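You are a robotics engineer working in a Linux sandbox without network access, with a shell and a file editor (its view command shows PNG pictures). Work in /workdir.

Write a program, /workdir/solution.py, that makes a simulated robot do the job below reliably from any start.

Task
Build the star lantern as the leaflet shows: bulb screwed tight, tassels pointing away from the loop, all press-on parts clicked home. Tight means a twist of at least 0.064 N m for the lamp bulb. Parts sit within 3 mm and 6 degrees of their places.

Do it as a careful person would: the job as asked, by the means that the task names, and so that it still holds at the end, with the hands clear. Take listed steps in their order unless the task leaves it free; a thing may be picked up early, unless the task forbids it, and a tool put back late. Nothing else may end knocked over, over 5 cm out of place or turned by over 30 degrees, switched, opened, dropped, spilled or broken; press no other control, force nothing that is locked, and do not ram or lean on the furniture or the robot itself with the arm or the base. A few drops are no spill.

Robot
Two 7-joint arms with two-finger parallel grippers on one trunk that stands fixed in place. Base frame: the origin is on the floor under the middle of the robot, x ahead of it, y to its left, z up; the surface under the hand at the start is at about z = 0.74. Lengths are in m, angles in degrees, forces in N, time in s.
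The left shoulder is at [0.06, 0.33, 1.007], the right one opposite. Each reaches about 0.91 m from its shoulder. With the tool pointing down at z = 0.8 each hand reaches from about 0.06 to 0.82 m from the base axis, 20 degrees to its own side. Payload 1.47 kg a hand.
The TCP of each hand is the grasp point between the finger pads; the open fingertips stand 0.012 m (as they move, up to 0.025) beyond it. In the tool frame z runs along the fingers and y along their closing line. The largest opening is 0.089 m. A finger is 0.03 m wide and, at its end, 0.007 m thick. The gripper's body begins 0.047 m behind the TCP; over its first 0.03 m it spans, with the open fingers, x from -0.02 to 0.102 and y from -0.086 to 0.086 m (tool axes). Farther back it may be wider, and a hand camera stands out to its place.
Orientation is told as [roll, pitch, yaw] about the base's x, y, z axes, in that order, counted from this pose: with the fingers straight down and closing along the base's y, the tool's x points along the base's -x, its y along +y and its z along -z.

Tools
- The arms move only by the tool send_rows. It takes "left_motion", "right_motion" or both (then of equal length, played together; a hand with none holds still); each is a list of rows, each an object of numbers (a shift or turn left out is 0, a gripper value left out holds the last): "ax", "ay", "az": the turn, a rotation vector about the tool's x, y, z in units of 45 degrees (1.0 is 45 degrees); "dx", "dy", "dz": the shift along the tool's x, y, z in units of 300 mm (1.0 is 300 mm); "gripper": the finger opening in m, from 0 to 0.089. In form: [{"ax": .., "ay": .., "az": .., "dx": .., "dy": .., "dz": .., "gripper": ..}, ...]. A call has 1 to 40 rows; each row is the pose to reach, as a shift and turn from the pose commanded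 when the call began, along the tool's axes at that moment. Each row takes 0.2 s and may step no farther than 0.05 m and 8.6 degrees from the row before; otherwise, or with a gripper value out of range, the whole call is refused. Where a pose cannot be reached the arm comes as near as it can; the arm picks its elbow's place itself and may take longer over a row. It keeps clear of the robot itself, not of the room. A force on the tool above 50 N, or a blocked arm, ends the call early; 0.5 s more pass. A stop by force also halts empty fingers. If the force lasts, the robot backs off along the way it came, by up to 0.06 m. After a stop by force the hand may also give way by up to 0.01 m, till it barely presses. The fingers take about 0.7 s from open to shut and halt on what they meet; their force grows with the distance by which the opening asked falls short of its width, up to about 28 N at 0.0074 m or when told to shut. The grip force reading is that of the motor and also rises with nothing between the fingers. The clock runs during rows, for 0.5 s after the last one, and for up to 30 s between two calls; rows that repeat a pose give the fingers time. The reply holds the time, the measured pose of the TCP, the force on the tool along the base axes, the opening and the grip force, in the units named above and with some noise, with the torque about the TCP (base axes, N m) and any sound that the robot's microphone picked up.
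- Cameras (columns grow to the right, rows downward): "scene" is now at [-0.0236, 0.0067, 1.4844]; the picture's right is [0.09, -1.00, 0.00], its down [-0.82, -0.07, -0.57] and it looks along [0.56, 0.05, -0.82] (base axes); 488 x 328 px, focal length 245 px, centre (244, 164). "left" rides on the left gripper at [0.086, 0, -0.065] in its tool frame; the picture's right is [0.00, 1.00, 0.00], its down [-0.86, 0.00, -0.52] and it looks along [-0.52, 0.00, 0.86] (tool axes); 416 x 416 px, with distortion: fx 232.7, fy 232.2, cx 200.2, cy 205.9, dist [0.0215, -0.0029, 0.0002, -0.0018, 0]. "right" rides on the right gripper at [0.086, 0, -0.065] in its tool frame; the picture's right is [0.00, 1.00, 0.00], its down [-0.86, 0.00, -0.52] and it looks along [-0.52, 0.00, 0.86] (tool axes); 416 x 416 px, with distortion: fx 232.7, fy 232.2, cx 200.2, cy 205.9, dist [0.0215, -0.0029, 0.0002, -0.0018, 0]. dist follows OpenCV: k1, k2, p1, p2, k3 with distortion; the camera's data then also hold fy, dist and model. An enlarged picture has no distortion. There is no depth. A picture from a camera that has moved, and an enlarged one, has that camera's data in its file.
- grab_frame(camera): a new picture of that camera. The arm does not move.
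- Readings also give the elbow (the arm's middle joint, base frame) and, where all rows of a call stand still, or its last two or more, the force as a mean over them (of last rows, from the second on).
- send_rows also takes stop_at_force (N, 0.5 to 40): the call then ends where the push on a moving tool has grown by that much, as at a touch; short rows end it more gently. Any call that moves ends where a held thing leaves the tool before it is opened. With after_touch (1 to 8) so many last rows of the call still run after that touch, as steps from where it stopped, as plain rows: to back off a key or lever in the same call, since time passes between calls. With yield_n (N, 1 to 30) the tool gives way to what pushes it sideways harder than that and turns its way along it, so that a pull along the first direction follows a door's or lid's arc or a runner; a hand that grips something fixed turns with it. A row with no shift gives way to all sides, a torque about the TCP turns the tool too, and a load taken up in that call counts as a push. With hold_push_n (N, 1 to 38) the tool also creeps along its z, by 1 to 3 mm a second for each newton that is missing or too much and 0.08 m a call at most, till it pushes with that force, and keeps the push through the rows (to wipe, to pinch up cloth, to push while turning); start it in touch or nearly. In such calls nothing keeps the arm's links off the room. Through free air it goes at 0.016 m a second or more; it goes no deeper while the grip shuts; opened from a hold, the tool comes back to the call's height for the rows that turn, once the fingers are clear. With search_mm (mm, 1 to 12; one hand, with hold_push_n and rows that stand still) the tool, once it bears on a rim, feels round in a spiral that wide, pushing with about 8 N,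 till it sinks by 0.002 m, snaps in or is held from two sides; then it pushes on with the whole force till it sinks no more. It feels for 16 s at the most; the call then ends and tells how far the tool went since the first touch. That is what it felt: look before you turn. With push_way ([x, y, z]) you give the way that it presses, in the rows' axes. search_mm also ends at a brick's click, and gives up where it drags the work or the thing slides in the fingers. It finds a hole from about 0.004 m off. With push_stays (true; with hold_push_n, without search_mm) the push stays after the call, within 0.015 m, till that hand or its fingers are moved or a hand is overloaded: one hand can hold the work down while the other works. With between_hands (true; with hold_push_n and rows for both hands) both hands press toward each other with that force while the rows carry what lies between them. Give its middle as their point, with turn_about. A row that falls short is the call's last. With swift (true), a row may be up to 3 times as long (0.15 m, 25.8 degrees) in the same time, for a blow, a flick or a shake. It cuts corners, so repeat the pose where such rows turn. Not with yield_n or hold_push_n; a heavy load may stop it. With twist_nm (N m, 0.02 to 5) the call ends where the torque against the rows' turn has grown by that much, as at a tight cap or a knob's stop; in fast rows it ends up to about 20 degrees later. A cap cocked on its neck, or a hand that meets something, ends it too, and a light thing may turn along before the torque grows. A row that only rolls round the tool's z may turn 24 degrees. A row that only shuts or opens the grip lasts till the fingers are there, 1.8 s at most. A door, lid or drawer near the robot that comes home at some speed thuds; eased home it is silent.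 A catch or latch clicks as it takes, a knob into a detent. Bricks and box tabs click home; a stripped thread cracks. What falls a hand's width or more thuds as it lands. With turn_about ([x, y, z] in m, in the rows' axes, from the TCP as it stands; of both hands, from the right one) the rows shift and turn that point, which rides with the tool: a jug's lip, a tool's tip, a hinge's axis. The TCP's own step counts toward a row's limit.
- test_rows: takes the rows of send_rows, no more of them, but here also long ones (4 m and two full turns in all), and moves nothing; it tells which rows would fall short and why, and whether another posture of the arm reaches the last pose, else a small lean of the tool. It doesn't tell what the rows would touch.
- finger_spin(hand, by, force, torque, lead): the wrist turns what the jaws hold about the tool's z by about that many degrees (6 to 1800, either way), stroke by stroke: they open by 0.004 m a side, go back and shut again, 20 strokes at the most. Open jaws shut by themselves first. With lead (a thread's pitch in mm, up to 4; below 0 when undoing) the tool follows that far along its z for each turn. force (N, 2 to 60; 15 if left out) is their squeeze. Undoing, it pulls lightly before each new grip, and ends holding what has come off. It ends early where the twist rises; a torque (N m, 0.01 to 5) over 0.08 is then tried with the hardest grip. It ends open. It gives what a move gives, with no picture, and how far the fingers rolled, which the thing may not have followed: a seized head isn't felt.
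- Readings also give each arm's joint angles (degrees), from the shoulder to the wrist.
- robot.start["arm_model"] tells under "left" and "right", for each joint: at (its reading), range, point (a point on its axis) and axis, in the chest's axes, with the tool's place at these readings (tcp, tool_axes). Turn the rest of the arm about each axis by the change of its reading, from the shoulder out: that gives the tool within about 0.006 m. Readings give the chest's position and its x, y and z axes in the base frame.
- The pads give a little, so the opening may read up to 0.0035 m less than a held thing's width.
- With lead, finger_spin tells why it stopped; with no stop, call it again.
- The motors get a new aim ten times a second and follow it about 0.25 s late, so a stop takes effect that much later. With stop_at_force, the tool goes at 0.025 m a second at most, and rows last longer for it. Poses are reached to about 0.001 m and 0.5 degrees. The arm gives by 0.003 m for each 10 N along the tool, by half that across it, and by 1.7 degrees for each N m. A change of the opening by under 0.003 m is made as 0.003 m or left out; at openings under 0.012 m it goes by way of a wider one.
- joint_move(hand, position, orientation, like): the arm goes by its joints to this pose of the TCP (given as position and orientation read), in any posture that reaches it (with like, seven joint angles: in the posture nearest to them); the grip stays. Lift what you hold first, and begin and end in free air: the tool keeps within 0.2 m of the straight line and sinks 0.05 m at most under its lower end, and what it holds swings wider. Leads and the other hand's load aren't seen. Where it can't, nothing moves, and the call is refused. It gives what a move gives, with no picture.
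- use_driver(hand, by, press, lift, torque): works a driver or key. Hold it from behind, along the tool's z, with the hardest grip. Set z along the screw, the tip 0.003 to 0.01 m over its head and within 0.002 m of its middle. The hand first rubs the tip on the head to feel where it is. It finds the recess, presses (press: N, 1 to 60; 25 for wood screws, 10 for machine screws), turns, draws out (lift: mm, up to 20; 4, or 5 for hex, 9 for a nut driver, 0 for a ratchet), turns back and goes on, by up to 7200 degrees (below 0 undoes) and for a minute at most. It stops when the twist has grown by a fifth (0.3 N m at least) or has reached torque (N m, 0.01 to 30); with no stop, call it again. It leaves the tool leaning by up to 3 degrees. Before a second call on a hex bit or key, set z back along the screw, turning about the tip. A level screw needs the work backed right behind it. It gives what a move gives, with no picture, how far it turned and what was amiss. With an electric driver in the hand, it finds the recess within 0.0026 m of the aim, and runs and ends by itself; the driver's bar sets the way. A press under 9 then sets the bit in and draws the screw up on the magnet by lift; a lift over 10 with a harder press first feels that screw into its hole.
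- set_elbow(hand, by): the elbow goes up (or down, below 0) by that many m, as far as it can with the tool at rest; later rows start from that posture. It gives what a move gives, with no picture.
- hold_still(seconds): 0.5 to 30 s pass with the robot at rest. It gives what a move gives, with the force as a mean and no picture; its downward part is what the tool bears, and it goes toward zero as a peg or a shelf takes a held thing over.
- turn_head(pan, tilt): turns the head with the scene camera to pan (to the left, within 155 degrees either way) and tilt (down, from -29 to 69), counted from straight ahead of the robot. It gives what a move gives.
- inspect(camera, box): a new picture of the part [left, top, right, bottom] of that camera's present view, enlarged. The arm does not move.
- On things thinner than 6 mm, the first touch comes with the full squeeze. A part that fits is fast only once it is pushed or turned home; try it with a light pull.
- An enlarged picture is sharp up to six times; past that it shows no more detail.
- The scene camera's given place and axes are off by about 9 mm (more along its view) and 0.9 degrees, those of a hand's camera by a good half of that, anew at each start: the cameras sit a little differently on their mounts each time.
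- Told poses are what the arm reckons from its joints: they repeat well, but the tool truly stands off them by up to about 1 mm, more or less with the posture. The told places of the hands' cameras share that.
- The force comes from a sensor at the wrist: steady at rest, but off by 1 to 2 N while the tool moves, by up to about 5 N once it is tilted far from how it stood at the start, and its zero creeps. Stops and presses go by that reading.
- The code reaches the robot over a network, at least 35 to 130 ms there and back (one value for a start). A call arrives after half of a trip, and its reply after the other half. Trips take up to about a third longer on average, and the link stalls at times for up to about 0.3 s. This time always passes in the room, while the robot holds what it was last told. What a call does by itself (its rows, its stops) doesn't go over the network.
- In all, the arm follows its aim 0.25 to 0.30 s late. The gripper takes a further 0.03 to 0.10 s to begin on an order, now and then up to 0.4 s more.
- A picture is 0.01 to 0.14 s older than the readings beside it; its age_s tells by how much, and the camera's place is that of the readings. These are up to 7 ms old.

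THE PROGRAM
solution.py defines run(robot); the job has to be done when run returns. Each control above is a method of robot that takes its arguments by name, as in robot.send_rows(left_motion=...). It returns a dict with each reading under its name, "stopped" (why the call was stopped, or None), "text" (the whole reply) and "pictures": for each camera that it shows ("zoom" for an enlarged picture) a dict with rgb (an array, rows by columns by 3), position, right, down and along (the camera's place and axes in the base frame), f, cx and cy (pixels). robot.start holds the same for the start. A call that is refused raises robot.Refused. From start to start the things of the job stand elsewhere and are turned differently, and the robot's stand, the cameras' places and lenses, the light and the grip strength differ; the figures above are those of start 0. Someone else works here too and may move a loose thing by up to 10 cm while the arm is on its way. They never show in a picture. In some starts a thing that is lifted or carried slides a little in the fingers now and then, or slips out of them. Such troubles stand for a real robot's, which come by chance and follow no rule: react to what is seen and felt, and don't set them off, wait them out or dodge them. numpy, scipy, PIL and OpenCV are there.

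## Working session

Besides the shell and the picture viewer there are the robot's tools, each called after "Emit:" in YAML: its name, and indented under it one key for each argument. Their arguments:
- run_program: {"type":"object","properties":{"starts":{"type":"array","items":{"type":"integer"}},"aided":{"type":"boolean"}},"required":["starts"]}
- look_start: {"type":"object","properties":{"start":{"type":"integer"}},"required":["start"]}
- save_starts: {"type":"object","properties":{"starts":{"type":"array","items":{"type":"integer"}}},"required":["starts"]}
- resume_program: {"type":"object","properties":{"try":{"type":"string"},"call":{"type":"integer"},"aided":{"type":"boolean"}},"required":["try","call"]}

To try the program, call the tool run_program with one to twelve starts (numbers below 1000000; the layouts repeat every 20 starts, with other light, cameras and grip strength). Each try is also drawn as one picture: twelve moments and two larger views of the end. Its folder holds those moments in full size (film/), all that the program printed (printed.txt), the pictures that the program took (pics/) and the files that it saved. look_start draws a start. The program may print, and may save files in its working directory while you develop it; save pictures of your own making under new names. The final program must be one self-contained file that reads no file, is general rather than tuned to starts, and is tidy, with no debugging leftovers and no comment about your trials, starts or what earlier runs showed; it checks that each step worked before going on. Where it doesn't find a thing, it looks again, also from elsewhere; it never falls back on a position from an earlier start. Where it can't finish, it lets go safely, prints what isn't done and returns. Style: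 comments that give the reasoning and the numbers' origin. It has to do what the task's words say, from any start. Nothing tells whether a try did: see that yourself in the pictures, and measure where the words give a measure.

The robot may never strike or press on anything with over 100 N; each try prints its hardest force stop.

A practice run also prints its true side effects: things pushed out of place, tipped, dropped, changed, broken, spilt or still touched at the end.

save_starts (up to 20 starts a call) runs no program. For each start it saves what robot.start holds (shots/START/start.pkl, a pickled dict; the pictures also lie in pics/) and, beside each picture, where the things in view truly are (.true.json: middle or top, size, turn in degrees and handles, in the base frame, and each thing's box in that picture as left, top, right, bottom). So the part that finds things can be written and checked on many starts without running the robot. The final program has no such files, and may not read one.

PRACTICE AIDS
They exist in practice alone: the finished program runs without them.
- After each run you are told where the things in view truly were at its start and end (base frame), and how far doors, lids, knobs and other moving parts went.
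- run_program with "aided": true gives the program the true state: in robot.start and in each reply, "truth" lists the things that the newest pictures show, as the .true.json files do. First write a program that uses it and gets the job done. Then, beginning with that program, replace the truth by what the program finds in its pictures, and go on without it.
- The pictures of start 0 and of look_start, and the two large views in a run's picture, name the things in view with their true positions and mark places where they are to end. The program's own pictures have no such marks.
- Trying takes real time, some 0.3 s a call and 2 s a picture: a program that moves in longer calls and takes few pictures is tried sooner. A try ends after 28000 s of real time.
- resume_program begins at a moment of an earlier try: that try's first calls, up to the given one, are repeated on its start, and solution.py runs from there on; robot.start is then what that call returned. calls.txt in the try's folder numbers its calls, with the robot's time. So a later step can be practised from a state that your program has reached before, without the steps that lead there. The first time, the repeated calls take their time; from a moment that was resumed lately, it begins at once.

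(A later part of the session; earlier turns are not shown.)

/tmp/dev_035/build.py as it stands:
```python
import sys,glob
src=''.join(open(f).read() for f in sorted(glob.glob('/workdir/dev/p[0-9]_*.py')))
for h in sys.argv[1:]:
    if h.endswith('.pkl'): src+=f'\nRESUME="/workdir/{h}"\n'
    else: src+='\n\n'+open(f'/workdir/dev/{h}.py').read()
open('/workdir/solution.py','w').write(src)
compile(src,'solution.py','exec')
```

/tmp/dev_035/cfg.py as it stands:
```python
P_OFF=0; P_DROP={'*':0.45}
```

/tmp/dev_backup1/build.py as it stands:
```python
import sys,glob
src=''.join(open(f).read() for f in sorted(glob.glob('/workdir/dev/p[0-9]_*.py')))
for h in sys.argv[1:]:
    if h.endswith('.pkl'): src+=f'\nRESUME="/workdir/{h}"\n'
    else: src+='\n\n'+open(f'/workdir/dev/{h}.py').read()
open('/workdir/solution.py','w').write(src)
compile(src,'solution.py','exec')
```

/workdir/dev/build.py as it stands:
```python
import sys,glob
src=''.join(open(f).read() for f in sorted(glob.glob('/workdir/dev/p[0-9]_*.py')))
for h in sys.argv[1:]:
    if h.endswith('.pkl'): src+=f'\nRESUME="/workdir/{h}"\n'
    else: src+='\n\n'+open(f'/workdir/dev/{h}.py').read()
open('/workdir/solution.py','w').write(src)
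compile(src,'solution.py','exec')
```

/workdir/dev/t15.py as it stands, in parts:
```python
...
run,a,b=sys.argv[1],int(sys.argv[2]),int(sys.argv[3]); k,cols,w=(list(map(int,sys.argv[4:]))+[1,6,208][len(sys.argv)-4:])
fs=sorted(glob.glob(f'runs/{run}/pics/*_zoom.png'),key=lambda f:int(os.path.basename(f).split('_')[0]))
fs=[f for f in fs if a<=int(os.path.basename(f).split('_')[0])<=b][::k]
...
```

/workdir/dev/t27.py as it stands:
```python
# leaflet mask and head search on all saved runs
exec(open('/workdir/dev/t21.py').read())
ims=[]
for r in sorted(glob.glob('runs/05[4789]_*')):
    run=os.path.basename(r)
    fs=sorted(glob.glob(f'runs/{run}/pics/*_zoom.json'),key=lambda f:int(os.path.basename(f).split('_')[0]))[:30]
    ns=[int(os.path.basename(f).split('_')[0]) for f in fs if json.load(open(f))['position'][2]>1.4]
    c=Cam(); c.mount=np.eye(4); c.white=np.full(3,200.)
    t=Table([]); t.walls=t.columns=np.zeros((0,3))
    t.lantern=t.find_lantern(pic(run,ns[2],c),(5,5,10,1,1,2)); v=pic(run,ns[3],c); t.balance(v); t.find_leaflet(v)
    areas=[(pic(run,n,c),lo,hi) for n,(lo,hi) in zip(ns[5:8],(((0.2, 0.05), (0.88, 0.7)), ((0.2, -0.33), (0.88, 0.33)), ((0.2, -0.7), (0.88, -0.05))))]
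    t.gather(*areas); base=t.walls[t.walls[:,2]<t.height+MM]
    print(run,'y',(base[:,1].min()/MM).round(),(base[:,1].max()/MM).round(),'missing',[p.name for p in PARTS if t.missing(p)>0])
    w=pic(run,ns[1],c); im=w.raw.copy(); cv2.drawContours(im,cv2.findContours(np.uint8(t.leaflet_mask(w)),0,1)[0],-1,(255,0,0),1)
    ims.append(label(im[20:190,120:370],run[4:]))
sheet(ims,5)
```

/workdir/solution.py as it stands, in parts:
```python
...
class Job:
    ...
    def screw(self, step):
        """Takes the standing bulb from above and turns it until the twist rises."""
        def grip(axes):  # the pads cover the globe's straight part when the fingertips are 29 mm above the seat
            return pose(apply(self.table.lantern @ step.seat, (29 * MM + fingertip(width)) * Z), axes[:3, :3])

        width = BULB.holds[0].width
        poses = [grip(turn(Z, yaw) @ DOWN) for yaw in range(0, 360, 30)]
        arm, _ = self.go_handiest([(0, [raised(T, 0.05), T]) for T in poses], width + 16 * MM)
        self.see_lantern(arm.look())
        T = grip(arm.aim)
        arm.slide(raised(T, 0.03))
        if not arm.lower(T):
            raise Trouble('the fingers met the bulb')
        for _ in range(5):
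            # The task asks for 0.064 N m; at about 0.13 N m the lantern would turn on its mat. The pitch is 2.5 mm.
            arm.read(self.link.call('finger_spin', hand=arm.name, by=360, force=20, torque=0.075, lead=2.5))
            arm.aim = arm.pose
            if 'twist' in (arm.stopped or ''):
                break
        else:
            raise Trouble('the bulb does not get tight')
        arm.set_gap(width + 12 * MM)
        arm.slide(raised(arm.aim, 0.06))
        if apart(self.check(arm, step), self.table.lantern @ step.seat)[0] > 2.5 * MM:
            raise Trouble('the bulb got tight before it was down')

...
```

View /workdir/pics/m1.png

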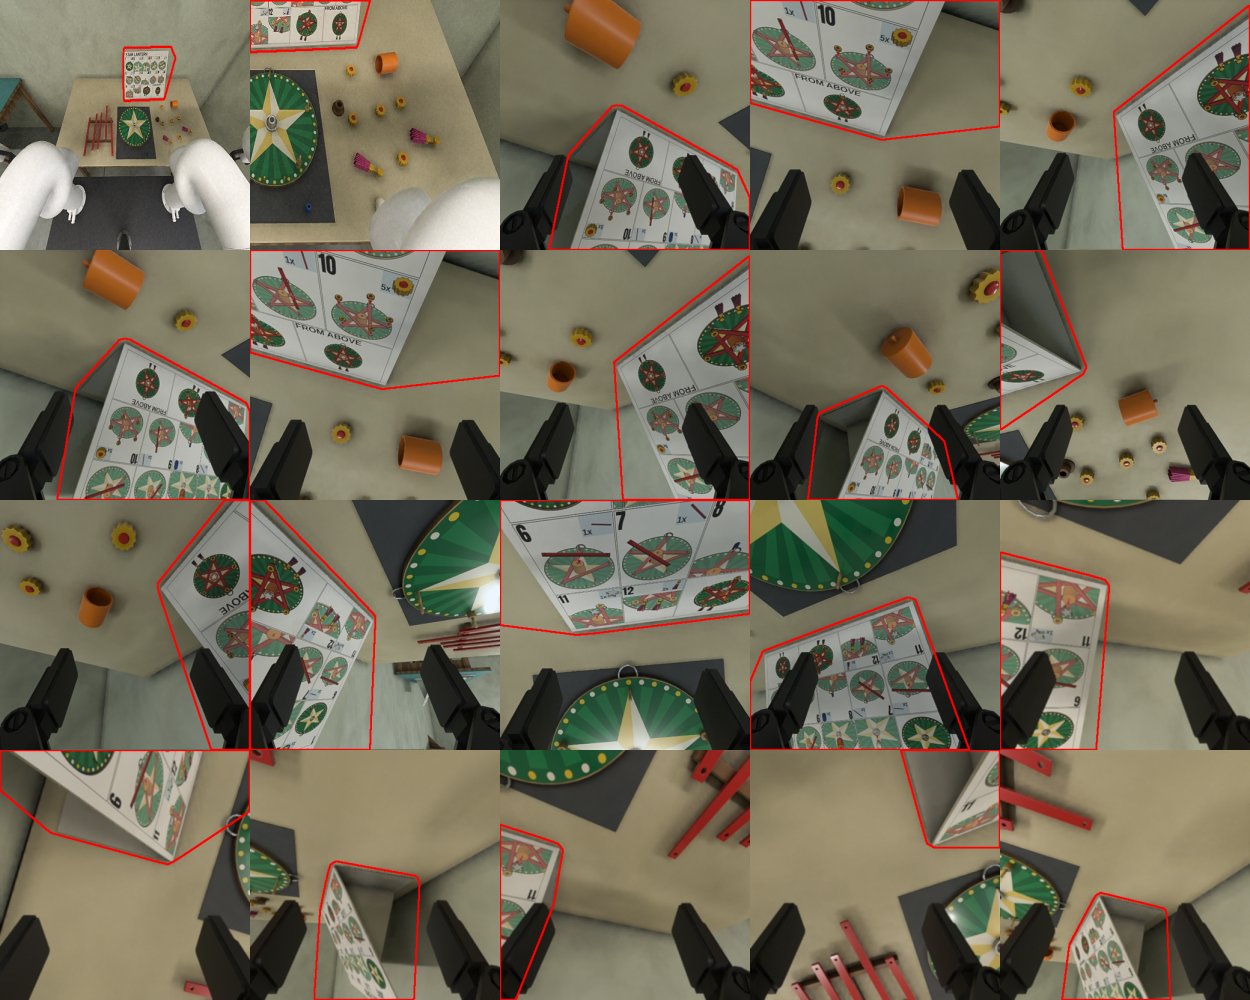

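View /workdir/pics/m.png

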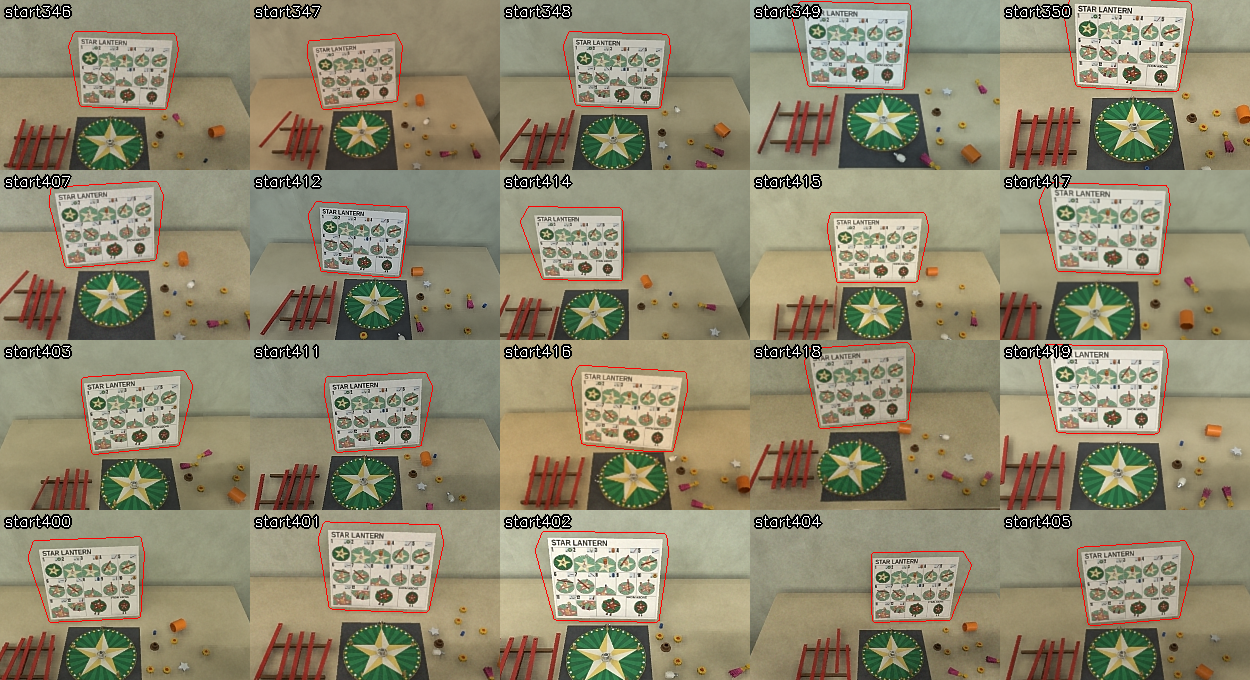

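```bash
cd /workdir && sed -e "s#glob.glob('runs/05\[4789\]_\*')#['runs/057_start417','runs/058_start403','runs/059_start401','runs/059_start402']#" -e "s#^ims=\[\]#ims=[]; Table.leaflet_mask=lambda t,v: v.mask([])#" dev/t27.py > /tmp/t27b.py && python /tmp/t27b.py; cat dev/cfg.py; python dev/build.py && cp solution.py keep/v6.py && python dev/unused.py; awk 'length>120' solution.py; python dev/build.py hook inj cfg
```

```text
057_start417 y -148.0 277.0 missing ['rosette']
058_start403 y -266.0 171.0 missing ['rosette']
059_start401 y -234.0 183.0 missing ['slat']
059_start402 y -137.0 284.0 missing ['shade']
P_OFF=0.4; P_DROP={'*':0.1}; P_YAW=0; P_END=0; P_LANT=0.1; P_DRAG=0.6
SPINS={}; SPIN_AT=9
CAP=1100
[]
outline {'eye'}
```

Emit:
run_program:
  starts: [404,52,55,16]
  aided: true

```text
start 404: the program ran to its end; ended at 1260 s after 635 calls; force stops 0; side effects: none; picture: runs/061_start404/film.png
truly, at the start (base frame, m): lantern back middle [0.482, -0.099, 0.766], turned -90.0 degrees; star slat middle [0.395, 0.105, 0.757], turned 6.0 degrees; star slat middle [0.498, 0.162, 0.757], turned 3.0 degrees; star slat middle [0.437, 0.215, 0.757], turned 0.0 degrees; star slat middle [0.429, 0.259, 0.757], turned 0.0 degrees; star slat middle [0.397, 0.319, 0.757], turned 1.0 degrees; rosette middle [0.507, -0.46, 0.748], turned -142.0 degrees; rosette middle [0.529, -0.534, 0.748], turned 98.0 degrees; rosette middle [0.385, -0.494, 0.748], turned 17.0 degrees; rosette middle [0.624, -0.389, 0.748], turned 49.0 degrees; rosette middle [0.484, -0.365, 0.748], turned 56.0 degrees; lamp bulb middle [0.273, -0.396, 0.752], turned 178.0 degrees; lamp shade middle [0.635, -0.516, 0.764], turned -83.0 degrees; centre star middle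 [0.277, -0.619, 0.747], turned 109.0 degrees; tassel middle [0.434, -0.582, 0.749], turned 164.0 degrees; tassel middle [0.367, -0.386, 0.749], turned 152.0 degrees
truly, at the end (base frame, m): lantern back middle [0.484, -0.099, 0.766], turned -91.0 degrees; star slat middle [0.485, -0.063, 0.753], turned -18.0 degrees; star slat middle [0.441, -0.122, 0.759], turned -55.0 degrees; star slat middle [0.512, -0.1, 0.765], turned -91.0 degrees; star slat middle [0.442, -0.076, 0.771], turned -127.0 degrees; star slat middle [0.485, -0.136, 0.777], turned -163.0 degrees; rosette middle [0.373, -0.025, 0.77], turned -121.0 degrees; rosette middle [0.513, 0.019, 0.783], turned 120.0 degrees; rosette middle [0.51, -0.219, 0.777], turned 30.0 degrees; rosette middle [0.371, -0.172, 0.789], turned -151.0 degrees; rosette middle [0.598, -0.101, 0.789], turned 119.0 degrees; lamp shade middle [0.473, -0.099, 0.782], turned 89.0 degrees; centre star middle [0.474, -0.102, 0.812], turned -162.0 degrees; tassel middle [0.31, -0.127, 0.753], turned -91.0 degrees; tassel middle [0.31, -0.068, 0.753], turned -90.0 degrees
slat 4: the slat slipped out of the fingers
rosette 2: the rosette slipped out of the fingers
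rosette 2: the rosette has to be laid down anew first
rosette 4: the lantern is not where it was
rosette 5: the rosette has to be laid down anew first
The lantern is built.

start 52: the program ran to its end; ended at 1097 s after 602 calls; force stops 0; side effects: none; picture: runs/061_start52/film.png
truly, at the start (base frame, m): lantern back middle [0.579, 0.0, 0.766], turned -90.0 degrees; star slat middle [0.568, 0.204, 0.757], turned 1.0 degrees; star slat middle [0.536, 0.26, 0.757], turned -6.0 degrees; star slat middle [0.537, 0.315, 0.757], turned 0.0 degrees; star slat middle [0.529, 0.359, 0.757], turned 0.0 degrees; star slat middle [0.506, 0.445, 0.751], turned -17.0 degrees; spacer bead middle [0.568, -0.525, 0.749], turned 161.0 degrees; rosette middle [0.388, 0.043, 0.75], turned -2.0 degrees; rosette middle [0.426, -0.409, 0.748], turned 81.0 degrees; rosette middle [0.655, -0.365, 0.748], turned -27.0 degrees; rosette middle [0.557, -0.35, 0.748], turned -145.0 degrees; rosette middle [0.54, -0.237, 0.748], turned -161.0 degrees; lamp bulb middle [0.381, -0.115, 0.754], turned 26.0 degrees; lamp shade middle [0.777, -0.225, 0.764], turned -84.0 degrees; centre star middle [0.7, -0.268, 0.747], turned 103.0 degrees; tassel middle [0.595, -0.46, 0.749], turned -96.0 degrees
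truly, at the end (base frame, m): lantern back middle [0.576, 0.006, 0.766], turned -93.0 degrees; star slat middle [0.579, 0.043, 0.753], turned -21.0 degrees; star slat middle [0.533, -0.015, 0.759], turned 124.0 degrees; star slat middle [0.603, 0.005, 0.765], turned 87.0 degrees; star slat middle [0.535, 0.031, 0.771], turned -129.0 degrees; star slat middle [0.576, -0.03, 0.777], turned -164.0 degrees; spacer bead middle [0.69, 0.001, 0.765], turned -95.0 degrees; rosette middle [0.69, 0.002, 0.789], turned 178.0 degrees; rosette middle [0.461, -0.062, 0.789], turned 88.0 degrees; rosette middle [0.609, 0.124, 0.783], turned 57.0 degrees; rosette middle [0.598, -0.113, 0.777], turned -92.0 degrees; rosette middle [0.467, 0.085, 0.77], turned -153.0 degrees; lamp bulb middle [0.565, 0.007, 0.774], turned 90.0 degrees; lamp shade middle [0.565, 0.007, 0.782], turned 147.0 degrees; centre star middle [0.563, 0.006, 0.812], turned 123.0 degrees; tassel middle [0.401, -0.016, 0.753], turned -92.0 degrees
slat 1: the fingers met something beside the slat
slat 2: the slat slipped out of the fingers
rosette 1: the lantern is not where it was
rosette 3: the lantern is not where it was
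rosette 4: the lantern is not where it was
The lantern is built.

start 55: the program ran to its end; ended at 1357 s after 724 calls; force stops 0; side effects: none; picture: runs/061_start55/film.png
truly, at the start (base frame, m): lantern back middle [0.529, 0.0, 0.766], turned -90.0 degrees; star slat middle [0.552, 0.19, 0.748], turned 3.0 degrees; star slat middle [0.455, 0.245, 0.757], turned -4.0 degrees; star slat middle [0.482, 0.299, 0.757], turned 0.0 degrees; star slat middle [0.479, 0.359, 0.757], turned 0.0 degrees; star slat middle [0.434, 0.446, 0.748], turned 12.0 degrees; spacer bead middle [0.505, -0.391, 0.749], turned -66.0 degrees; rosette middle [0.456, -0.304, 0.748], turned -22.0 degrees; rosette middle [0.307, -0.466, 0.748], turned 110.0 degrees; rosette middle [0.678, -0.464, 0.748], turned 22.0 degrees; rosette middle [0.555, -0.318, 0.748], turned 83.0 degrees; rosette middle [0.39, -0.389, 0.748], turned 18.0 degrees; lamp bulb middle [0.376, -0.313, 0.752], turned -120.0 degrees; lamp shade middle [0.778, -0.314, 0.764], turned 95.0 degrees; centre star middle [0.63, -0.214, 0.747], turned 96.0 degrees; tassel middle [0.478, -0.465, 0.749], turned -103.0 degrees
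truly, at the end (base frame, m): lantern back middle [0.531, 0.0, 0.766], turned -90.0 degrees; star slat middle [0.489, 0.023, 0.771], turned 54.0 degrees; star slat middle [0.532, 0.036, 0.753], turned -18.0 degrees; star slat middle [0.489, -0.023, 0.759], turned -54.0 degrees; star slat middle [0.559, -0.001, 0.765], turned -90.0 degrees; star slat middle [0.532, -0.037, 0.777], turned 18.0 degrees; rosette middle [0.645, -0.001, 0.789], turned -91.0 degrees; rosette middle [0.419, -0.073, 0.789], turned 120.0 degrees; rosette middle [0.559, 0.118, 0.783], turned 119.0 degrees; rosette middle [0.419, 0.073, 0.77], turned 89.0 degrees; rosette middle [0.558, -0.119, 0.777], turned 91.0 degrees; lamp shade middle [0.52, 0.0, 0.782], turned -95.0 degrees; centre star middle [0.518, -0.002, 0.812], turned 126.0 degrees; tassel middle [0.357, -0.031, 0.753], turned -88.0 degrees; tassel middle [0.357, 0.03, 0.753], turned -89.0 degrees
shade: the shade has to be laid down anew first
slat 2: the slat slipped out of the fingers
slat 2: the slat slipped out of the fingers
slat 4: the slat has to be laid down anew first
bead: the lantern is not where it was
slat 5: the slat has to be laid down anew first
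rosette 1: the lantern is not where it was
rosette 3: the rosette slipped out of the fingers
rosette 3: the lantern is not where it was
rosette 4: the lantern is not where it was
tassel 2: the lantern is not where it was
The lantern is built.

start 16: the program ran to its end; ended at 1494 s after 718 calls; force stops 0; side effects: none; picture: runs/061_start16/film.png
truly, at the start (base frame, m): lantern back middle [0.529, -0.009, 0.766], turned 0.0 degrees; star slat middle [0.511, 0.214, 0.757], turned -4.0 degrees; star slat middle [0.517, 0.277, 0.757], turned -3.0 degrees; star slat middle [0.487, 0.315, 0.757], turned 0.0 degrees; star slat middle [0.515, 0.357, 0.757], turned 2.0 degrees; star slat middle [0.524, 0.409, 0.757], turned 4.0 degrees; spacer bead middle [0.34, -0.081, 0.751], turned -107.0 degrees; rosette middle [0.631, -0.249, 0.748], turned 123.0 degrees; rosette middle [0.557, -0.277, 0.748], turned -70.0 degrees; rosette middle [0.514, -0.396, 0.748], turned 171.0 degrees; rosette middle [0.328, -0.15, 0.75], turned -58.0 degrees; rosette middle [0.315, -0.473, 0.748], turned -64.0 degrees; lamp bulb middle [0.633, -0.198, 0.752], turned -58.0 degrees; lamp shade middle [0.485, -0.459, 0.764], turned -8.0 degrees; centre star middle [0.6, -0.469, 0.747], turned -159.0 degrees; tassel middle [0.486, -0.245, 0.749], turned -164.0 degrees
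truly, at the end (base frame, m): lantern back middle [0.532, -0.011, 0.766], turned -11.0 degrees; star slat middle [0.496, -0.003, 0.753], turned -119.0 degrees; star slat middle [0.547, -0.056, 0.759], turned -155.0 degrees; star slat middle [0.538, 0.016, 0.765], turned -11.0 degrees; star slat middle [0.502, -0.048, 0.771], turned -47.0 degrees; star slat middle [0.568, -0.017, 0.777], turned -83.0 degrees; spacer bead middle [0.553, 0.101, 0.765], turned 154.0 degrees; rosette middle [0.439, -0.107, 0.77], turned 169.0 degrees; rosette middle [0.654, -0.006, 0.777], turned -130.0 degrees; rosette middle [0.421, 0.039, 0.783], turned 177.0 degrees; rosette middle [0.554, 0.101, 0.789], turned -131.0 degrees; rosette middle [0.583, -0.135, 0.789], turned 19.0 degrees; lamp bulb middle [0.53, -0.022, 0.774], turned -79.0 degrees; lamp shade middle [0.53, -0.022, 0.782], turned -85.0 degrees; centre star middle [0.532, -0.021, 0.812], turned -83.0 degrees; tassel middle [0.47, -0.176, 0.753], turned -11.0 degrees
slat 3: the slat 3 is not seen in its place
slat 5: the slat slipped out of the fingers
slat 5: the slat has to be laid down anew first
rosette 4: the rosette slipped out of the fingers
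rosette 5: the lantern is not where it was
tassel 2: the tassel slipped out of the fingers
tassel 2: the fingers met something beside the tassel
tassel 2: the tassel has to be laid down anew first
The lantern is built.
```

```bash
cd /workdir && python dev/build.py && cmp solution.py keep/v6.py && echo plain
```

```text
plain
```

Emit:
run_program:
  starts: [524,526,528,529,530]

```text
start 524: the program ran to its end; ended at 816 s after 481 calls; force stops 0; side effects: none; picture: runs/062_start524/film.png
truly, at the start (base frame, m): lantern back middle [0.482, -0.099, 0.766], turned -90.0 degrees; star slat middle [0.395, 0.105, 0.757], turned 6.0 degrees; star slat middle [0.498, 0.162, 0.757], turned 3.0 degrees; star slat middle [0.437, 0.215, 0.757], turned 0.0 degrees; star slat middle [0.429, 0.259, 0.757], turned 0.0 degrees; star slat middle [0.397, 0.319, 0.757], turned 1.0 degrees; rosette middle [0.507, -0.46, 0.748], turned -142.0 degrees; rosette middle [0.529, -0.534, 0.748], turned 98.0 degrees; rosette middle [0.385, -0.495, 0.748], turned 17.0 degrees; rosette middle [0.624, -0.389, 0.748], turned 49.0 degrees; rosette middle [0.484, -0.365, 0.748], turned 55.0 degrees; lamp bulb middle [0.273, -0.396, 0.752], turned 178.0 degrees; lamp shade middle [0.635, -0.516, 0.764], turned -83.0 degrees; centre star middle [0.277, -0.619, 0.747], turned 109.0 degrees; tassel middle [0.434, -0.582, 0.749], turned 164.0 degrees; tassel middle [0.367, -0.386, 0.749], turned 152.0 degrees
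truly, at the end (base frame, m): lantern back middle [0.482, -0.098, 0.766], turned -89.0 degrees; star slat middle [0.483, -0.061, 0.753], turned -17.0 degrees; star slat middle [0.441, -0.12, 0.759], turned -53.0 degrees; star slat middle [0.51, -0.098, 0.765], turned 90.0 degrees; star slat middle [0.44, -0.075, 0.771], turned -126.0 degrees; star slat middle [0.484, -0.134, 0.777], turned -162.0 degrees; rosette middle [0.511, -0.216, 0.777], turned -120.0 degrees; rosette middle [0.371, -0.172, 0.789], turned 121.0 degrees; rosette middle [0.509, 0.022, 0.783], turned 31.0 degrees; rosette middle [0.37, -0.025, 0.77], turned 121.0 degrees; rosette middle [0.596, -0.097, 0.789], turned 121.0 degrees; lamp shade middle [0.471, -0.098, 0.782], turned -73.0 degrees; centre star middle [0.469, -0.099, 0.812], turned 126.0 degrees; tassel middle [0.309, -0.129, 0.753], turned -89.0 degrees; tassel middle [0.308, -0.069, 0.753], turned -89.0 degrees
shade: the shade slipped out of the fingers
slat 5: the slat slipped out of the fingers
The lantern is built.

start 526: the program ran to its end; ended at 875 s after 494 calls; force stops 0; side effects: none; picture: runs/062_start526/film.png
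truly, at the start (base frame, m): lantern back middle [0.529, 0.05, 0.766], turned -90.0 degrees; star slat middle [0.481, 0.25, 0.752], turned -4.0 degrees; star slat middle [0.488, 0.306, 0.757], turned 0.0 degrees; star slat middle [0.487, 0.365, 0.757], turned 0.0 degrees; star slat middle [0.484, 0.411, 0.757], turned -2.0 degrees; star slat middle [0.526, 0.452, 0.757], turned 2.0 degrees; spacer bead middle [0.427, -0.348, 0.749], turned -112.0 degrees; rosette middle [0.669, -0.208, 0.748], turned 28.0 degrees; rosette middle [0.318, 0.051, 0.75], turned 63.0 degrees; rosette middle [0.456, -0.249, 0.748], turned -43.0 degrees; rosette middle [0.509, -0.146, 0.748], turned -17.0 degrees; rosette middle [0.341, -0.081, 0.75], turned 12.0 degrees; lamp bulb middle [0.277, -0.033, 0.752], turned 68.0 degrees; lamp shade middle [0.572, -0.431, 0.764], turned -74.0 degrees; centre star middle [0.364, -0.437, 0.747], turned 151.0 degrees; tassel middle [0.363, -0.234, 0.749], turned -153.0 degrees
truly, at the end (base frame, m): lantern back middle [0.528, 0.053, 0.766], turned -91.0 degrees; star slat middle [0.53, 0.09, 0.753], turned -19.0 degrees; star slat middle [0.486, 0.031, 0.759], turned -55.0 degrees; star slat middle [0.556, 0.052, 0.765], turned -91.0 degrees; star slat middle [0.487, 0.077, 0.771], turned -127.0 degrees; star slat middle [0.529, 0.016, 0.777], turned 17.0 degrees; rosette middle [0.558, 0.172, 0.783], turned 28.0 degrees; rosette middle [0.642, 0.051, 0.789], turned -1.0 degrees; rosette middle [0.415, -0.018, 0.789], turned -31.0 degrees; rosette middle [0.418, 0.128, 0.77], turned 29.0 degrees; rosette middle [0.554, -0.066, 0.777], turned -31.0 degrees; lamp bulb middle [0.517, 0.053, 0.774], turned 99.0 degrees; lamp shade middle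 [0.517, 0.053, 0.782], turned 165.0 degrees; centre star middle [0.52, 0.053, 0.812], turned -91.0 degrees; tassel middle [0.355, 0.086, 0.753], turned -91.0 degrees; tassel middle [0.354, 0.026, 0.753], turned -91.0 degrees
slat 2: the slat slipped out of the fingers
The lantern is built.

start 528: the program ran to its end; ended at 805 s after 472 calls; force stops 0; side effects: none; picture: runs/062_start528/film.png
truly, at the start (base frame, m): lantern back middle [0.529, 0.05, 0.766], turned -90.0 degrees; star slat middle [0.585, 0.261, 0.755], turned -1.0 degrees; star slat middle [0.518, 0.302, 0.757], turned -3.0 degrees; star slat middle [0.487, 0.365, 0.757], turned 0.0 degrees; star slat middle [0.475, 0.408, 0.757], turned 3.0 degrees; star slat middle [0.529, 0.498, 0.743], turned -16.0 degrees; spacer bead middle [0.428, -0.189, 0.749], turned -55.0 degrees; rosette middle [0.327, -0.451, 0.748], turned -19.0 degrees; rosette middle [0.324, -0.051, 0.75], turned 110.0 degrees; rosette middle [0.382, -0.174, 0.748], turned -32.0 degrees; rosette middle [0.512, -0.296, 0.748], turned 125.0 degrees; rosette middle [0.689, -0.201, 0.748], turned 13.0 degrees; lamp bulb middle [0.711, -0.263, 0.752], turned 16.0 degrees; lamp shade middle [0.571, -0.445, 0.764], turned 32.0 degrees; centre star middle [0.493, -0.171, 0.747], turned 170.0 degrees; tassel middle [0.392, -0.338, 0.749], turned 165.0 degrees
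truly, at the end (base frame, m): lantern back middle [0.531, 0.05, 0.766], turned -90.0 degrees; star slat middle [0.532, 0.086, 0.753], turned -19.0 degrees; star slat middle [0.488, 0.028, 0.759], turned -54.0 degrees; star slat middle [0.558, 0.05, 0.765], turned -91.0 degrees; star slat middle [0.49, 0.073, 0.771], turned -127.0 degrees; star slat middle [0.531, 0.013, 0.777], turned -163.0 degrees; spacer bead middle [0.646, 0.049, 0.765], turned 22.0 degrees; rosette middle [0.418, -0.022, 0.789], turned 60.0 degrees; rosette middle [0.645, 0.049, 0.789], turned 0.0 degrees; rosette middle [0.419, 0.124, 0.77], turned -60.0 degrees; rosette middle [0.56, 0.169, 0.783], turned 90.0 degrees; rosette middle [0.558, -0.069, 0.777], turned 28.0 degrees; lamp bulb middle [0.52, 0.05, 0.774], turned -81.0 degrees; lamp shade middle [0.52, 0.05, 0.782], turned -91.0 degrees; centre star middle [0.521, 0.048, 0.812], turned -163.0 degrees; tassel middle [0.357, 0.081, 0.753], turned -90.0 degrees
The lantern is built.

start 529: the program ran to its end; ended at 1033 s after 542 calls; force stops 0; side effects: none; picture: runs/062_start529/film.png
truly, at the start (base frame, m): lantern back middle [0.629, -0.05, 0.766], turned -90.0 degrees; star slat middle [0.626, 0.154, 0.757], turned -3.0 degrees; star slat middle [0.574, 0.203, 0.757], turned 0.0 degrees; star slat middle [0.587, 0.265, 0.757], turned 0.0 degrees; star slat middle [0.591, 0.302, 0.757], turned 0.0 degrees; star slat middle [0.591, 0.397, 0.748], turned -5.0 degrees; spacer bead middle [0.572, -0.266, 0.749], turned -84.0 degrees; rosette middle [0.729, -0.548, 0.748], turned -11.0 degrees; rosette middle [0.628, -0.576, 0.748], turned -85.0 degrees; rosette middle [0.514, -0.263, 0.748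], turned 48.0 degrees; rosette middle [0.594, -0.366, 0.748], turned 138.0 degrees; rosette middle [0.789, -0.257, 0.748], turned 57.0 degrees; lamp bulb middle [0.442, -0.102, 0.754], turned 49.0 degrees; lamp shade middle [0.451, -0.358, 0.764], turned 31.0 degrees; centre star middle [0.788, -0.342, 0.747], turned -172.0 degrees; tassel middle [0.418, -0.212, 0.751], turned 132.0 degrees
truly, at the end (base frame, m): lantern back middle [0.629, -0.049, 0.766], turned -91.0 degrees; star slat middle [0.63, -0.012, 0.753], turned 161.0 degrees; star slat middle [0.586, -0.071, 0.759], turned 125.0 degrees; star slat middle [0.656, -0.05, 0.765], turned 89.0 degrees; star slat middle [0.587, -0.026, 0.771], turned -127.0 degrees; star slat middle [0.63, -0.086, 0.777], turned -163.0 degrees; spacer bead middle [0.743, -0.051, 0.765], turned -160.0 degrees; rosette middle [0.658, 0.069, 0.783], turned 29.0 degrees; rosette middle [0.516, -0.121, 0.789], turned -61.0 degrees; rosette middle [0.743, -0.051, 0.789], turned -31.0 degrees; rosette middle [0.655, -0.168, 0.777], turned 149.0 degrees; rosette middle [0.518, 0.026, 0.77], turned 149.0 degrees; lamp bulb middle [0.618, -0.049, 0.774], turned 97.0 degrees; lamp shade middle [0.618, -0.049, 0.782], turned -90.0 degrees; centre star middle [0.619, -0.051, 0.812], turned -163.0 degrees; tassel middle [0.455, -0.016, 0.753], turned -91.0 degrees
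slat 5: the slat has to be laid down anew first
slat 5: the slat has to be laid down anew first
The lantern is built.

start 530: the program ran to its end; ended at 903 s after 522 calls; force stops 0; side effects: none; picture: runs/062_start530/film.png
truly, at the start (base frame, m): lantern back middle [0.579, -0.05, 0.766], turned -90.0 degrees; star slat middle [0.537, 0.188, 0.757], turned 0.0 degrees; star slat middle [0.533, 0.221, 0.757], turned 0.0 degrees; star slat middle [0.537, 0.265, 0.757], turned 0.0 degrees; star slat middle [0.498, 0.316, 0.757], turned 2.0 degrees; star slat middle [0.527, 0.373, 0.757], turned 7.0 degrees; spacer bead middle [0.391, -0.086, 0.751], turned -119.0 degrees; rosette middle [0.503, -0.457, 0.748], turned 147.0 degrees; rosette middle [0.567, -0.308, 0.748], turned -139.0 degrees; rosette middle [0.451, -0.31, 0.748], turned -13.0 degrees; rosette middle [0.734, -0.268, 0.748], turned 135.0 degrees; rosette middle [0.639, -0.374, 0.748], turned -39.0 degrees; lamp bulb middle [0.385, -0.273, 0.752], turned 105.0 degrees; lamp shade middle [0.623, -0.469, 0.764], turned -3.0 degrees; centre star middle [0.37, -0.489, 0.747], turned -109.0 degrees; tassel middle [0.502, -0.382, 0.749], turned -88.0 degrees
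truly, at the end (base frame, m): lantern back middle [0.578, -0.05, 0.766], turned -90.0 degrees; star slat middle [0.579, -0.013, 0.753], turned -18.0 degrees; star slat middle [0.536, -0.073, 0.759], turned -54.0 degrees; star slat middle [0.606, -0.051, 0.765], turned 89.0 degrees; star slat middle [0.536, -0.028, 0.771], turned 53.0 degrees; star slat middle [0.579, -0.087, 0.777], turned -162.0 degrees; spacer bead middle [0.693, -0.051, 0.765], turned -148.0 degrees; rosette middle [0.466, -0.123, 0.789], turned -150.0 degrees; rosette middle [0.692, -0.051, 0.789], turned -61.0 degrees; rosette middle [0.605, -0.169, 0.777], turned 30.0 degrees; rosette middle [0.466, 0.024, 0.77], turned 120.0 degrees; rosette middle [0.606, 0.069, 0.783], turned -31.0 degrees; lamp bulb middle [0.567, -0.05, 0.774], turned 129.0 degrees; lamp shade middle [0.567, -0.05, 0.782], turned -91.0 degrees; centre star middle [0.568, -0.048, 0.812], turned -19.0 degrees; tassel middle [0.404, -0.019, 0.753], turned -90.0 degrees
slat 3: the slat slipped out of the fingers
bead: the bead slipped out of the fingers
bead: the bead is not seen in its place
The lantern is built.
```

```bash
cd /workdir && cmp solution.py keep/v6.py && echo "plain v6"
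cat > dev/t28.py <<'EOF'
# per run: bulb after screwing, bead seen late in the job, last picture
import sys,glob,os,json,cv2,numpy as np
cols=[]
for r in sorted(sum((glob.glob(f'/workdir/runs/{a}*') for a in sys.argv[1:]),[])):
    fs=sorted(glob.glob(r+'/pics/*_zoom.png'),key=lambda f:int(os.path.basename(f).split('_')[0]))
    calls=[l.split() for l in open(r+'/calls.txt')]; last=max(i for i,c in enumerate(calls) if c[-1]=='finger_spin')
    bulb=fs[sum(c[-1]=='inspect' for c in calls[:last])]
    def blue(f):
        im=cv2.imread(f); h=cv2.cvtColor(im,cv2.COLOR_BGR2HSV)
        return ((h[...,0]>100)&(h[...,0]<122)&(h[...,1]>130)&(h[...,2]>40)).sum()*(im.shape[0]==416)
    bead=max(fs[int(len(fs)*.66):],key=blue)
    col=[]
    for f in (bulb,bead,fs[-1]):
        im=cv2.resize(cv2.imread(f),(256,256),interpolation=cv2.INTER_AREA); cv2.putText(im,r[-3:]+' '+os.path.basename(f)[:3],(4,16),0,.5,(0,255,255),2); col.append(im)
    cols.append(np.vstack(col))
cv2.imwrite('/workdir/pics/m.png',np.hstack(cols))
EOF
python dev/t28.py 062_
```

```text
plain v6
```

View /workdir/pics/m.png

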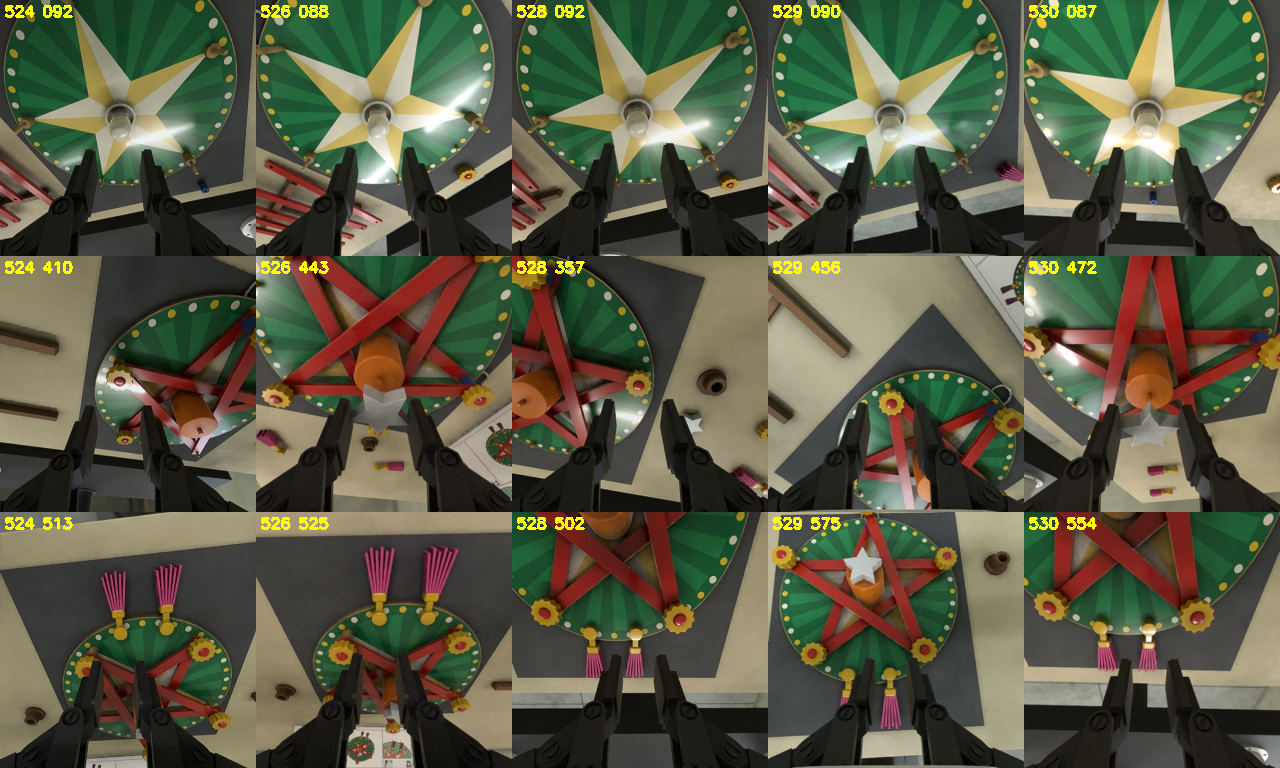

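Emit:
run_program:
  starts: [533,532,535,538,521]

```text
start 533: the program ran to its end; ended at 841 s after 466 calls; force stops 0; side effects: none; picture: runs/063_start533/film.png
truly, at the start (base frame, m): lantern back middle [0.529, 0.05, 0.766], turned -90.0 degrees; star slat middle [0.482, 0.243, 0.743], turned 1.0 degrees; star slat middle [0.491, 0.287, 0.757], turned 2.0 degrees; star slat middle [0.479, 0.351, 0.757], turned 0.0 degrees; star slat middle [0.484, 0.408, 0.757], turned -4.0 degrees; star slat middle [0.518, 0.471, 0.757], turned -4.0 degrees; spacer bead middle [0.357, -0.314, 0.749], turned -35.0 degrees; rosette middle [0.497, -0.171, 0.748], turned 98.0 degrees; rosette middle [0.385, -0.182, 0.748], turned 179.0 degrees; rosette middle [0.406, -0.257, 0.748], turned -103.0 degrees; rosette middle [0.565, -0.226, 0.748], turned -115.0 degrees; rosette middle [0.325, -0.049, 0.75], turned -178.0 degrees; lamp bulb middle [0.394, -0.129, 0.752], turned -2.0 degrees; lamp shade middle [0.556, -0.307, 0.764], turned 40.0 degrees; centre star middle [0.29, -0.156, 0.747], turned -38.0 degrees; tassel middle [0.647, -0.216, 0.749], turned 156.0 degrees
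truly, at the end (base frame, m): lantern back middle [0.528, 0.051, 0.766], turned -91.0 degrees; star slat middle [0.53, 0.088, 0.753], turned -18.0 degrees; star slat middle [0.486, 0.03, 0.759], turned -55.0 degrees; star slat middle [0.556, 0.051, 0.765], turned -91.0 degrees; star slat middle [0.486, 0.075, 0.771], turned -127.0 degrees; star slat middle [0.529, 0.015, 0.777], turned 17.0 degrees; rosette middle [0.416, 0.126, 0.77], turned 149.0 degrees; rosette middle [0.554, -0.068, 0.777], turned 150.0 degrees; rosette middle [0.415, -0.021, 0.789], turned -91.0 degrees; rosette middle [0.557, 0.17, 0.783], turned 0.0 degrees; rosette middle [0.642, 0.05, 0.789], turned -91.0 degrees; lamp bulb middle [0.517, 0.052, 0.774], turned 99.0 degrees; lamp shade middle [0.517, 0.052, 0.782], turned -90.0 degrees; centre star middle [0.515, 0.053, 0.812], turned 53.0 degrees; tassel middle [0.354, 0.083, 0.753], turned -90.0 degrees; tassel middle [0.353, 0.023, 0.753], turned -90.0 degrees
The lantern is built.

start 532: the program ran to its end; ended at 853 s after 468 calls; force stops 0; side effects: none; picture: runs/063_start532/film.png
truly, at the start (base frame, m): lantern back middle [0.579, 0.0, 0.766], turned -90.0 degrees; star slat middle [0.568, 0.204, 0.757], turned 1.0 degrees; star slat middle [0.536, 0.261, 0.757], turned -6.0 degrees; star slat middle [0.537, 0.315, 0.757], turned 0.0 degrees; star slat middle [0.529, 0.359, 0.757], turned 0.0 degrees; star slat middle [0.506, 0.445, 0.751], turned -17.0 degrees; spacer bead middle [0.568, -0.524, 0.749], turned 161.0 degrees; rosette middle [0.388, 0.044, 0.75], turned -2.0 degrees; rosette middle [0.426, -0.409, 0.748], turned 81.0 degrees; rosette middle [0.655, -0.365, 0.748], turned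 -27.0 degrees; rosette middle [0.558, -0.349, 0.748], turned -145.0 degrees; rosette middle [0.54, -0.237, 0.748], turned -161.0 degrees; lamp bulb middle [0.381, -0.115, 0.754], turned 26.0 degrees; lamp shade middle [0.777, -0.225, 0.764], turned -84.0 degrees; centre star middle [0.7, -0.268, 0.747], turned 103.0 degrees; tassel middle [0.595, -0.46, 0.749], turned -96.0 degrees
truly, at the end (base frame, m): lantern back middle [0.579, 0.002, 0.766], turned -90.0 degrees; star slat middle [0.581, 0.039, 0.753], turned -18.0 degrees; star slat middle [0.537, -0.021, 0.759], turned -54.0 degrees; star slat middle [0.607, 0.001, 0.765], turned -90.0 degrees; star slat middle [0.538, 0.025, 0.771], turned -126.0 degrees; star slat middle [0.58, -0.035, 0.777], turned -162.0 degrees; rosette middle [0.693, 0.001, 0.789], turned 90.0 degrees; rosette middle [0.467, -0.071, 0.789], turned 90.0 degrees; rosette middle [0.607, 0.121, 0.783], turned 60.0 degrees; rosette middle [0.607, -0.117, 0.777], turned -121.0 degrees; rosette middle [0.468, 0.076, 0.77], turned -90.0 degrees; lamp bulb middle [0.568, 0.002, 0.774], turned 95.0 degrees; lamp shade middle [0.568, 0.002, 0.782], turned 151.0 degrees; centre star middle [0.567, 0.0, 0.812], turned 126.0 degrees; tassel middle [0.405, -0.027, 0.753], turned -91.0 degrees; tassel middle [0.406, 0.032, 0.753], turned -90.0 degrees
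The lantern is built.

start 535: the program ran to its end; ended at 1019 s after 552 calls; force stops 0; side effects: none; picture: runs/063_start535/film.png
truly, at the start (base frame, m): lantern back middle [0.529, 0.0, 0.766], turned -90.0 degrees; star slat middle [0.552, 0.19, 0.748], turned 3.0 degrees; star slat middle [0.455, 0.245, 0.757], turned -4.0 degrees; star slat middle [0.482, 0.299, 0.757], turned 0.0 degrees; star slat middle [0.479, 0.359, 0.757], turned 0.0 degrees; star slat middle [0.434, 0.446, 0.748], turned 12.0 degrees; spacer bead middle [0.505, -0.391, 0.749], turned -66.0 degrees; rosette middle [0.456, -0.304, 0.748], turned -22.0 degrees; rosette middle [0.307, -0.466, 0.748], turned 110.0 degrees; rosette middle [0.678, -0.464, 0.748], turned 22.0 degrees; rosette middle [0.555, -0.318, 0.748], turned 83.0 degrees; rosette middle [0.39, -0.389, 0.748], turned 18.0 degrees; lamp bulb middle [0.376, -0.313, 0.752], turned -120.0 degrees; lamp shade middle [0.778, -0.314, 0.764], turned 95.0 degrees; centre star middle [0.63, -0.214, 0.747], turned 96.0 degrees; tassel middle [0.478, -0.465, 0.749], turned -103.0 degrees
truly, at the end (base frame, m): lantern back middle [0.53, 0.0, 0.766], turned -91.0 degrees; star slat middle [0.53, -0.037, 0.777], turned 17.0 degrees; star slat middle [0.531, 0.038, 0.753], turned -19.0 degrees; star slat middle [0.487, -0.022, 0.759], turned -55.0 degrees; star slat middle [0.557, 0.0, 0.765], turned -91.0 degrees; star slat middle [0.488, 0.023, 0.771], turned -127.0 degrees; rosette middle [0.644, -0.001, 0.789], turned -90.0 degrees; rosette middle [0.416, -0.072, 0.789], turned 119.0 degrees; rosette middle [0.559, 0.119, 0.783], turned 59.0 degrees; rosette middle [0.418, 0.075, 0.77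], turned 90.0 degrees; rosette middle [0.556, -0.119, 0.777], turned 90.0 degrees; lamp bulb middle [0.519, 0.0, 0.774], turned -83.0 degrees; lamp shade middle [0.519, 0.0, 0.782], turned -101.0 degrees; centre star middle [0.517, -0.001, 0.812], turned 125.0 degrees; tassel middle [0.355, -0.027, 0.753], turned -92.0 degrees; tassel middle [0.356, 0.033, 0.753], turned -92.0 degrees
shade: the shade has to be laid down anew first
slat 4: the slat has to be laid down anew first
slat 5: the slat has to be laid down anew first
The lantern is built.

start 538: the program ran to its end; ended at 1123 s after 584 calls; force stops 0; side effects: none; picture: runs/063_start538/film.png
truly, at the start (base frame, m): lantern back middle [0.57, 0.091, 0.766], turned -178.0 degrees; star slat middle [0.586, 0.286, 0.757], turned 2.0 degrees; star slat middle [0.591, 0.329, 0.757], turned 2.0 degrees; star slat middle [0.587, 0.365, 0.757], turned 0.0 degrees; star slat middle [0.583, 0.41, 0.757], turned 4.0 degrees; star slat middle [0.577, 0.497, 0.743], turned -5.0 degrees; spacer bead middle [0.536, -0.166, 0.749], turned -170.0 degrees; rosette middle [0.738, -0.232, 0.748], turned 136.0 degrees; rosette middle [0.505, -0.22, 0.748], turned 26.0 degrees; rosette middle [0.434, -0.347, 0.748], turned -66.0 degrees; rosette middle [0.64, -0.288, 0.748], turned 116.0 degrees; rosette middle [0.606, -0.153, 0.748], turned -104.0 degrees; lamp bulb middle [0.73, -0.316, 0.752], turned 59.0 degrees; lamp shade middle [0.775, -0.133, 0.765], turned -99.0 degrees; centre star middle [0.604, -0.396, 0.747], turned 75.0 degrees; tassel middle [0.503, -0.307, 0.749], turned 148.0 degrees
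truly, at the end (base frame, m): lantern back middle [0.569, 0.092, 0.766], turned -180.0 degrees; star slat middle [0.606, 0.091, 0.753], turned 72.0 degrees; star slat middle [0.546, 0.134, 0.759], turned 36.0 degrees; star slat middle [0.568, 0.065, 0.765], turned 0.0 degrees; star slat middle [0.591, 0.134, 0.771], turned -36.0 degrees; star slat middle [0.531, 0.09, 0.777], turned -72.0 degrees; spacer bead middle [0.569, -0.022, 0.765], turned -155.0 degrees; rosette middle [0.45, 0.064, 0.777], turned -180.0 degrees; rosette middle [0.569, -0.022, 0.789], turned 30.0 degrees; rosette middle [0.495, 0.204, 0.789], turned -120.0 degrees; rosette middle [0.688, 0.064, 0.783], turned 90.0 degrees; rosette middle [0.642, 0.204, 0.77], turned -150.0 degrees; lamp bulb middle [0.569, 0.103, 0.774], turned 160.0 degrees; lamp shade middle [0.569, 0.103, 0.782], turned -63.0 degrees; centre star middle [0.569, 0.1, 0.812], turned 180.0 degrees; tassel middle [0.599, 0.266, 0.753], turned 178.0 degrees
shade: the shade has to be laid down anew first
tassel 1: the tassel has to be laid down anew first
tassel 2: the tassel has to be laid down anew first
The lantern is built.

start 521: the program ran to its end; ended at 810 s after 444 calls; force stops 0; side effects: none; picture: runs/063_start521/film.png
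truly, at the start (base frame, m): lantern back middle [0.529, -0.05, 0.766], turned -90.0 degrees; star slat middle [0.451, 0.169, 0.757], turned -9.0 degrees; star slat middle [0.483, 0.221, 0.757], turned 0.0 degrees; star slat middle [0.487, 0.265, 0.757], turned 0.0 degrees; star slat middle [0.479, 0.309, 0.757], turned 0.0 degrees; star slat middle [0.525, 0.374, 0.755], turned -9.0 degrees; spacer bead middle [0.617, -0.377, 0.749], turned 21.0 degrees; rosette middle [0.332, -0.092, 0.75], turned -45.0 degrees; rosette middle [0.496, -0.351, 0.748], turned -74.0 degrees; rosette middle [0.754, -0.41, 0.748], turned -163.0 degrees; rosette middle [0.685, -0.373, 0.748], turned 86.0 degrees; rosette middle [0.63, -0.464, 0.748], turned 83.0 degrees; lamp bulb middle [0.519, -0.264, 0.752], turned -97.0 degrees; lamp shade middle [0.473, -0.498, 0.764], turned 152.0 degrees; centre star middle [0.629, -0.263, 0.747], turned -79.0 degrees; tassel middle [0.313, -0.306, 0.749], turned 160.0 degrees
truly, at the end (base frame, m): lantern back middle [0.531, -0.049, 0.766], turned -91.0 degrees; star slat middle [0.532, -0.012, 0.753], turned -19.0 degrees; star slat middle [0.488, -0.071, 0.759], turned -55.0 degrees; star slat middle [0.558, -0.05, 0.765], turned 89.0 degrees; star slat middle [0.489, -0.025, 0.771], turned -127.0 degrees; star slat middle [0.531, -0.085, 0.777], turned -163.0 degrees; spacer bead middle [0.644, -0.05, 0.765], turned 26.0 degrees; rosette middle [0.645, -0.051, 0.789], turned -151.0 degrees; rosette middle [0.42, 0.026, 0.77], turned -30.0 degrees; rosette middle [0.417, -0.121, 0.789], turned -61.0 degrees; rosette middle [0.556, -0.168, 0.777], turned 119.0 degrees; rosette middle [0.56, 0.069, 0.783], turned 119.0 degrees; lamp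 bulb middle [0.52, -0.049, 0.774], turned -68.0 degrees; lamp shade middle [0.52, -0.049, 0.782], turned -107.0 degrees; centre star middle [0.52, -0.047, 0.812], turned -19.0 degrees; tassel middle [0.357, -0.017, 0.753], turned -90.0 degrees
The lantern is built.
```

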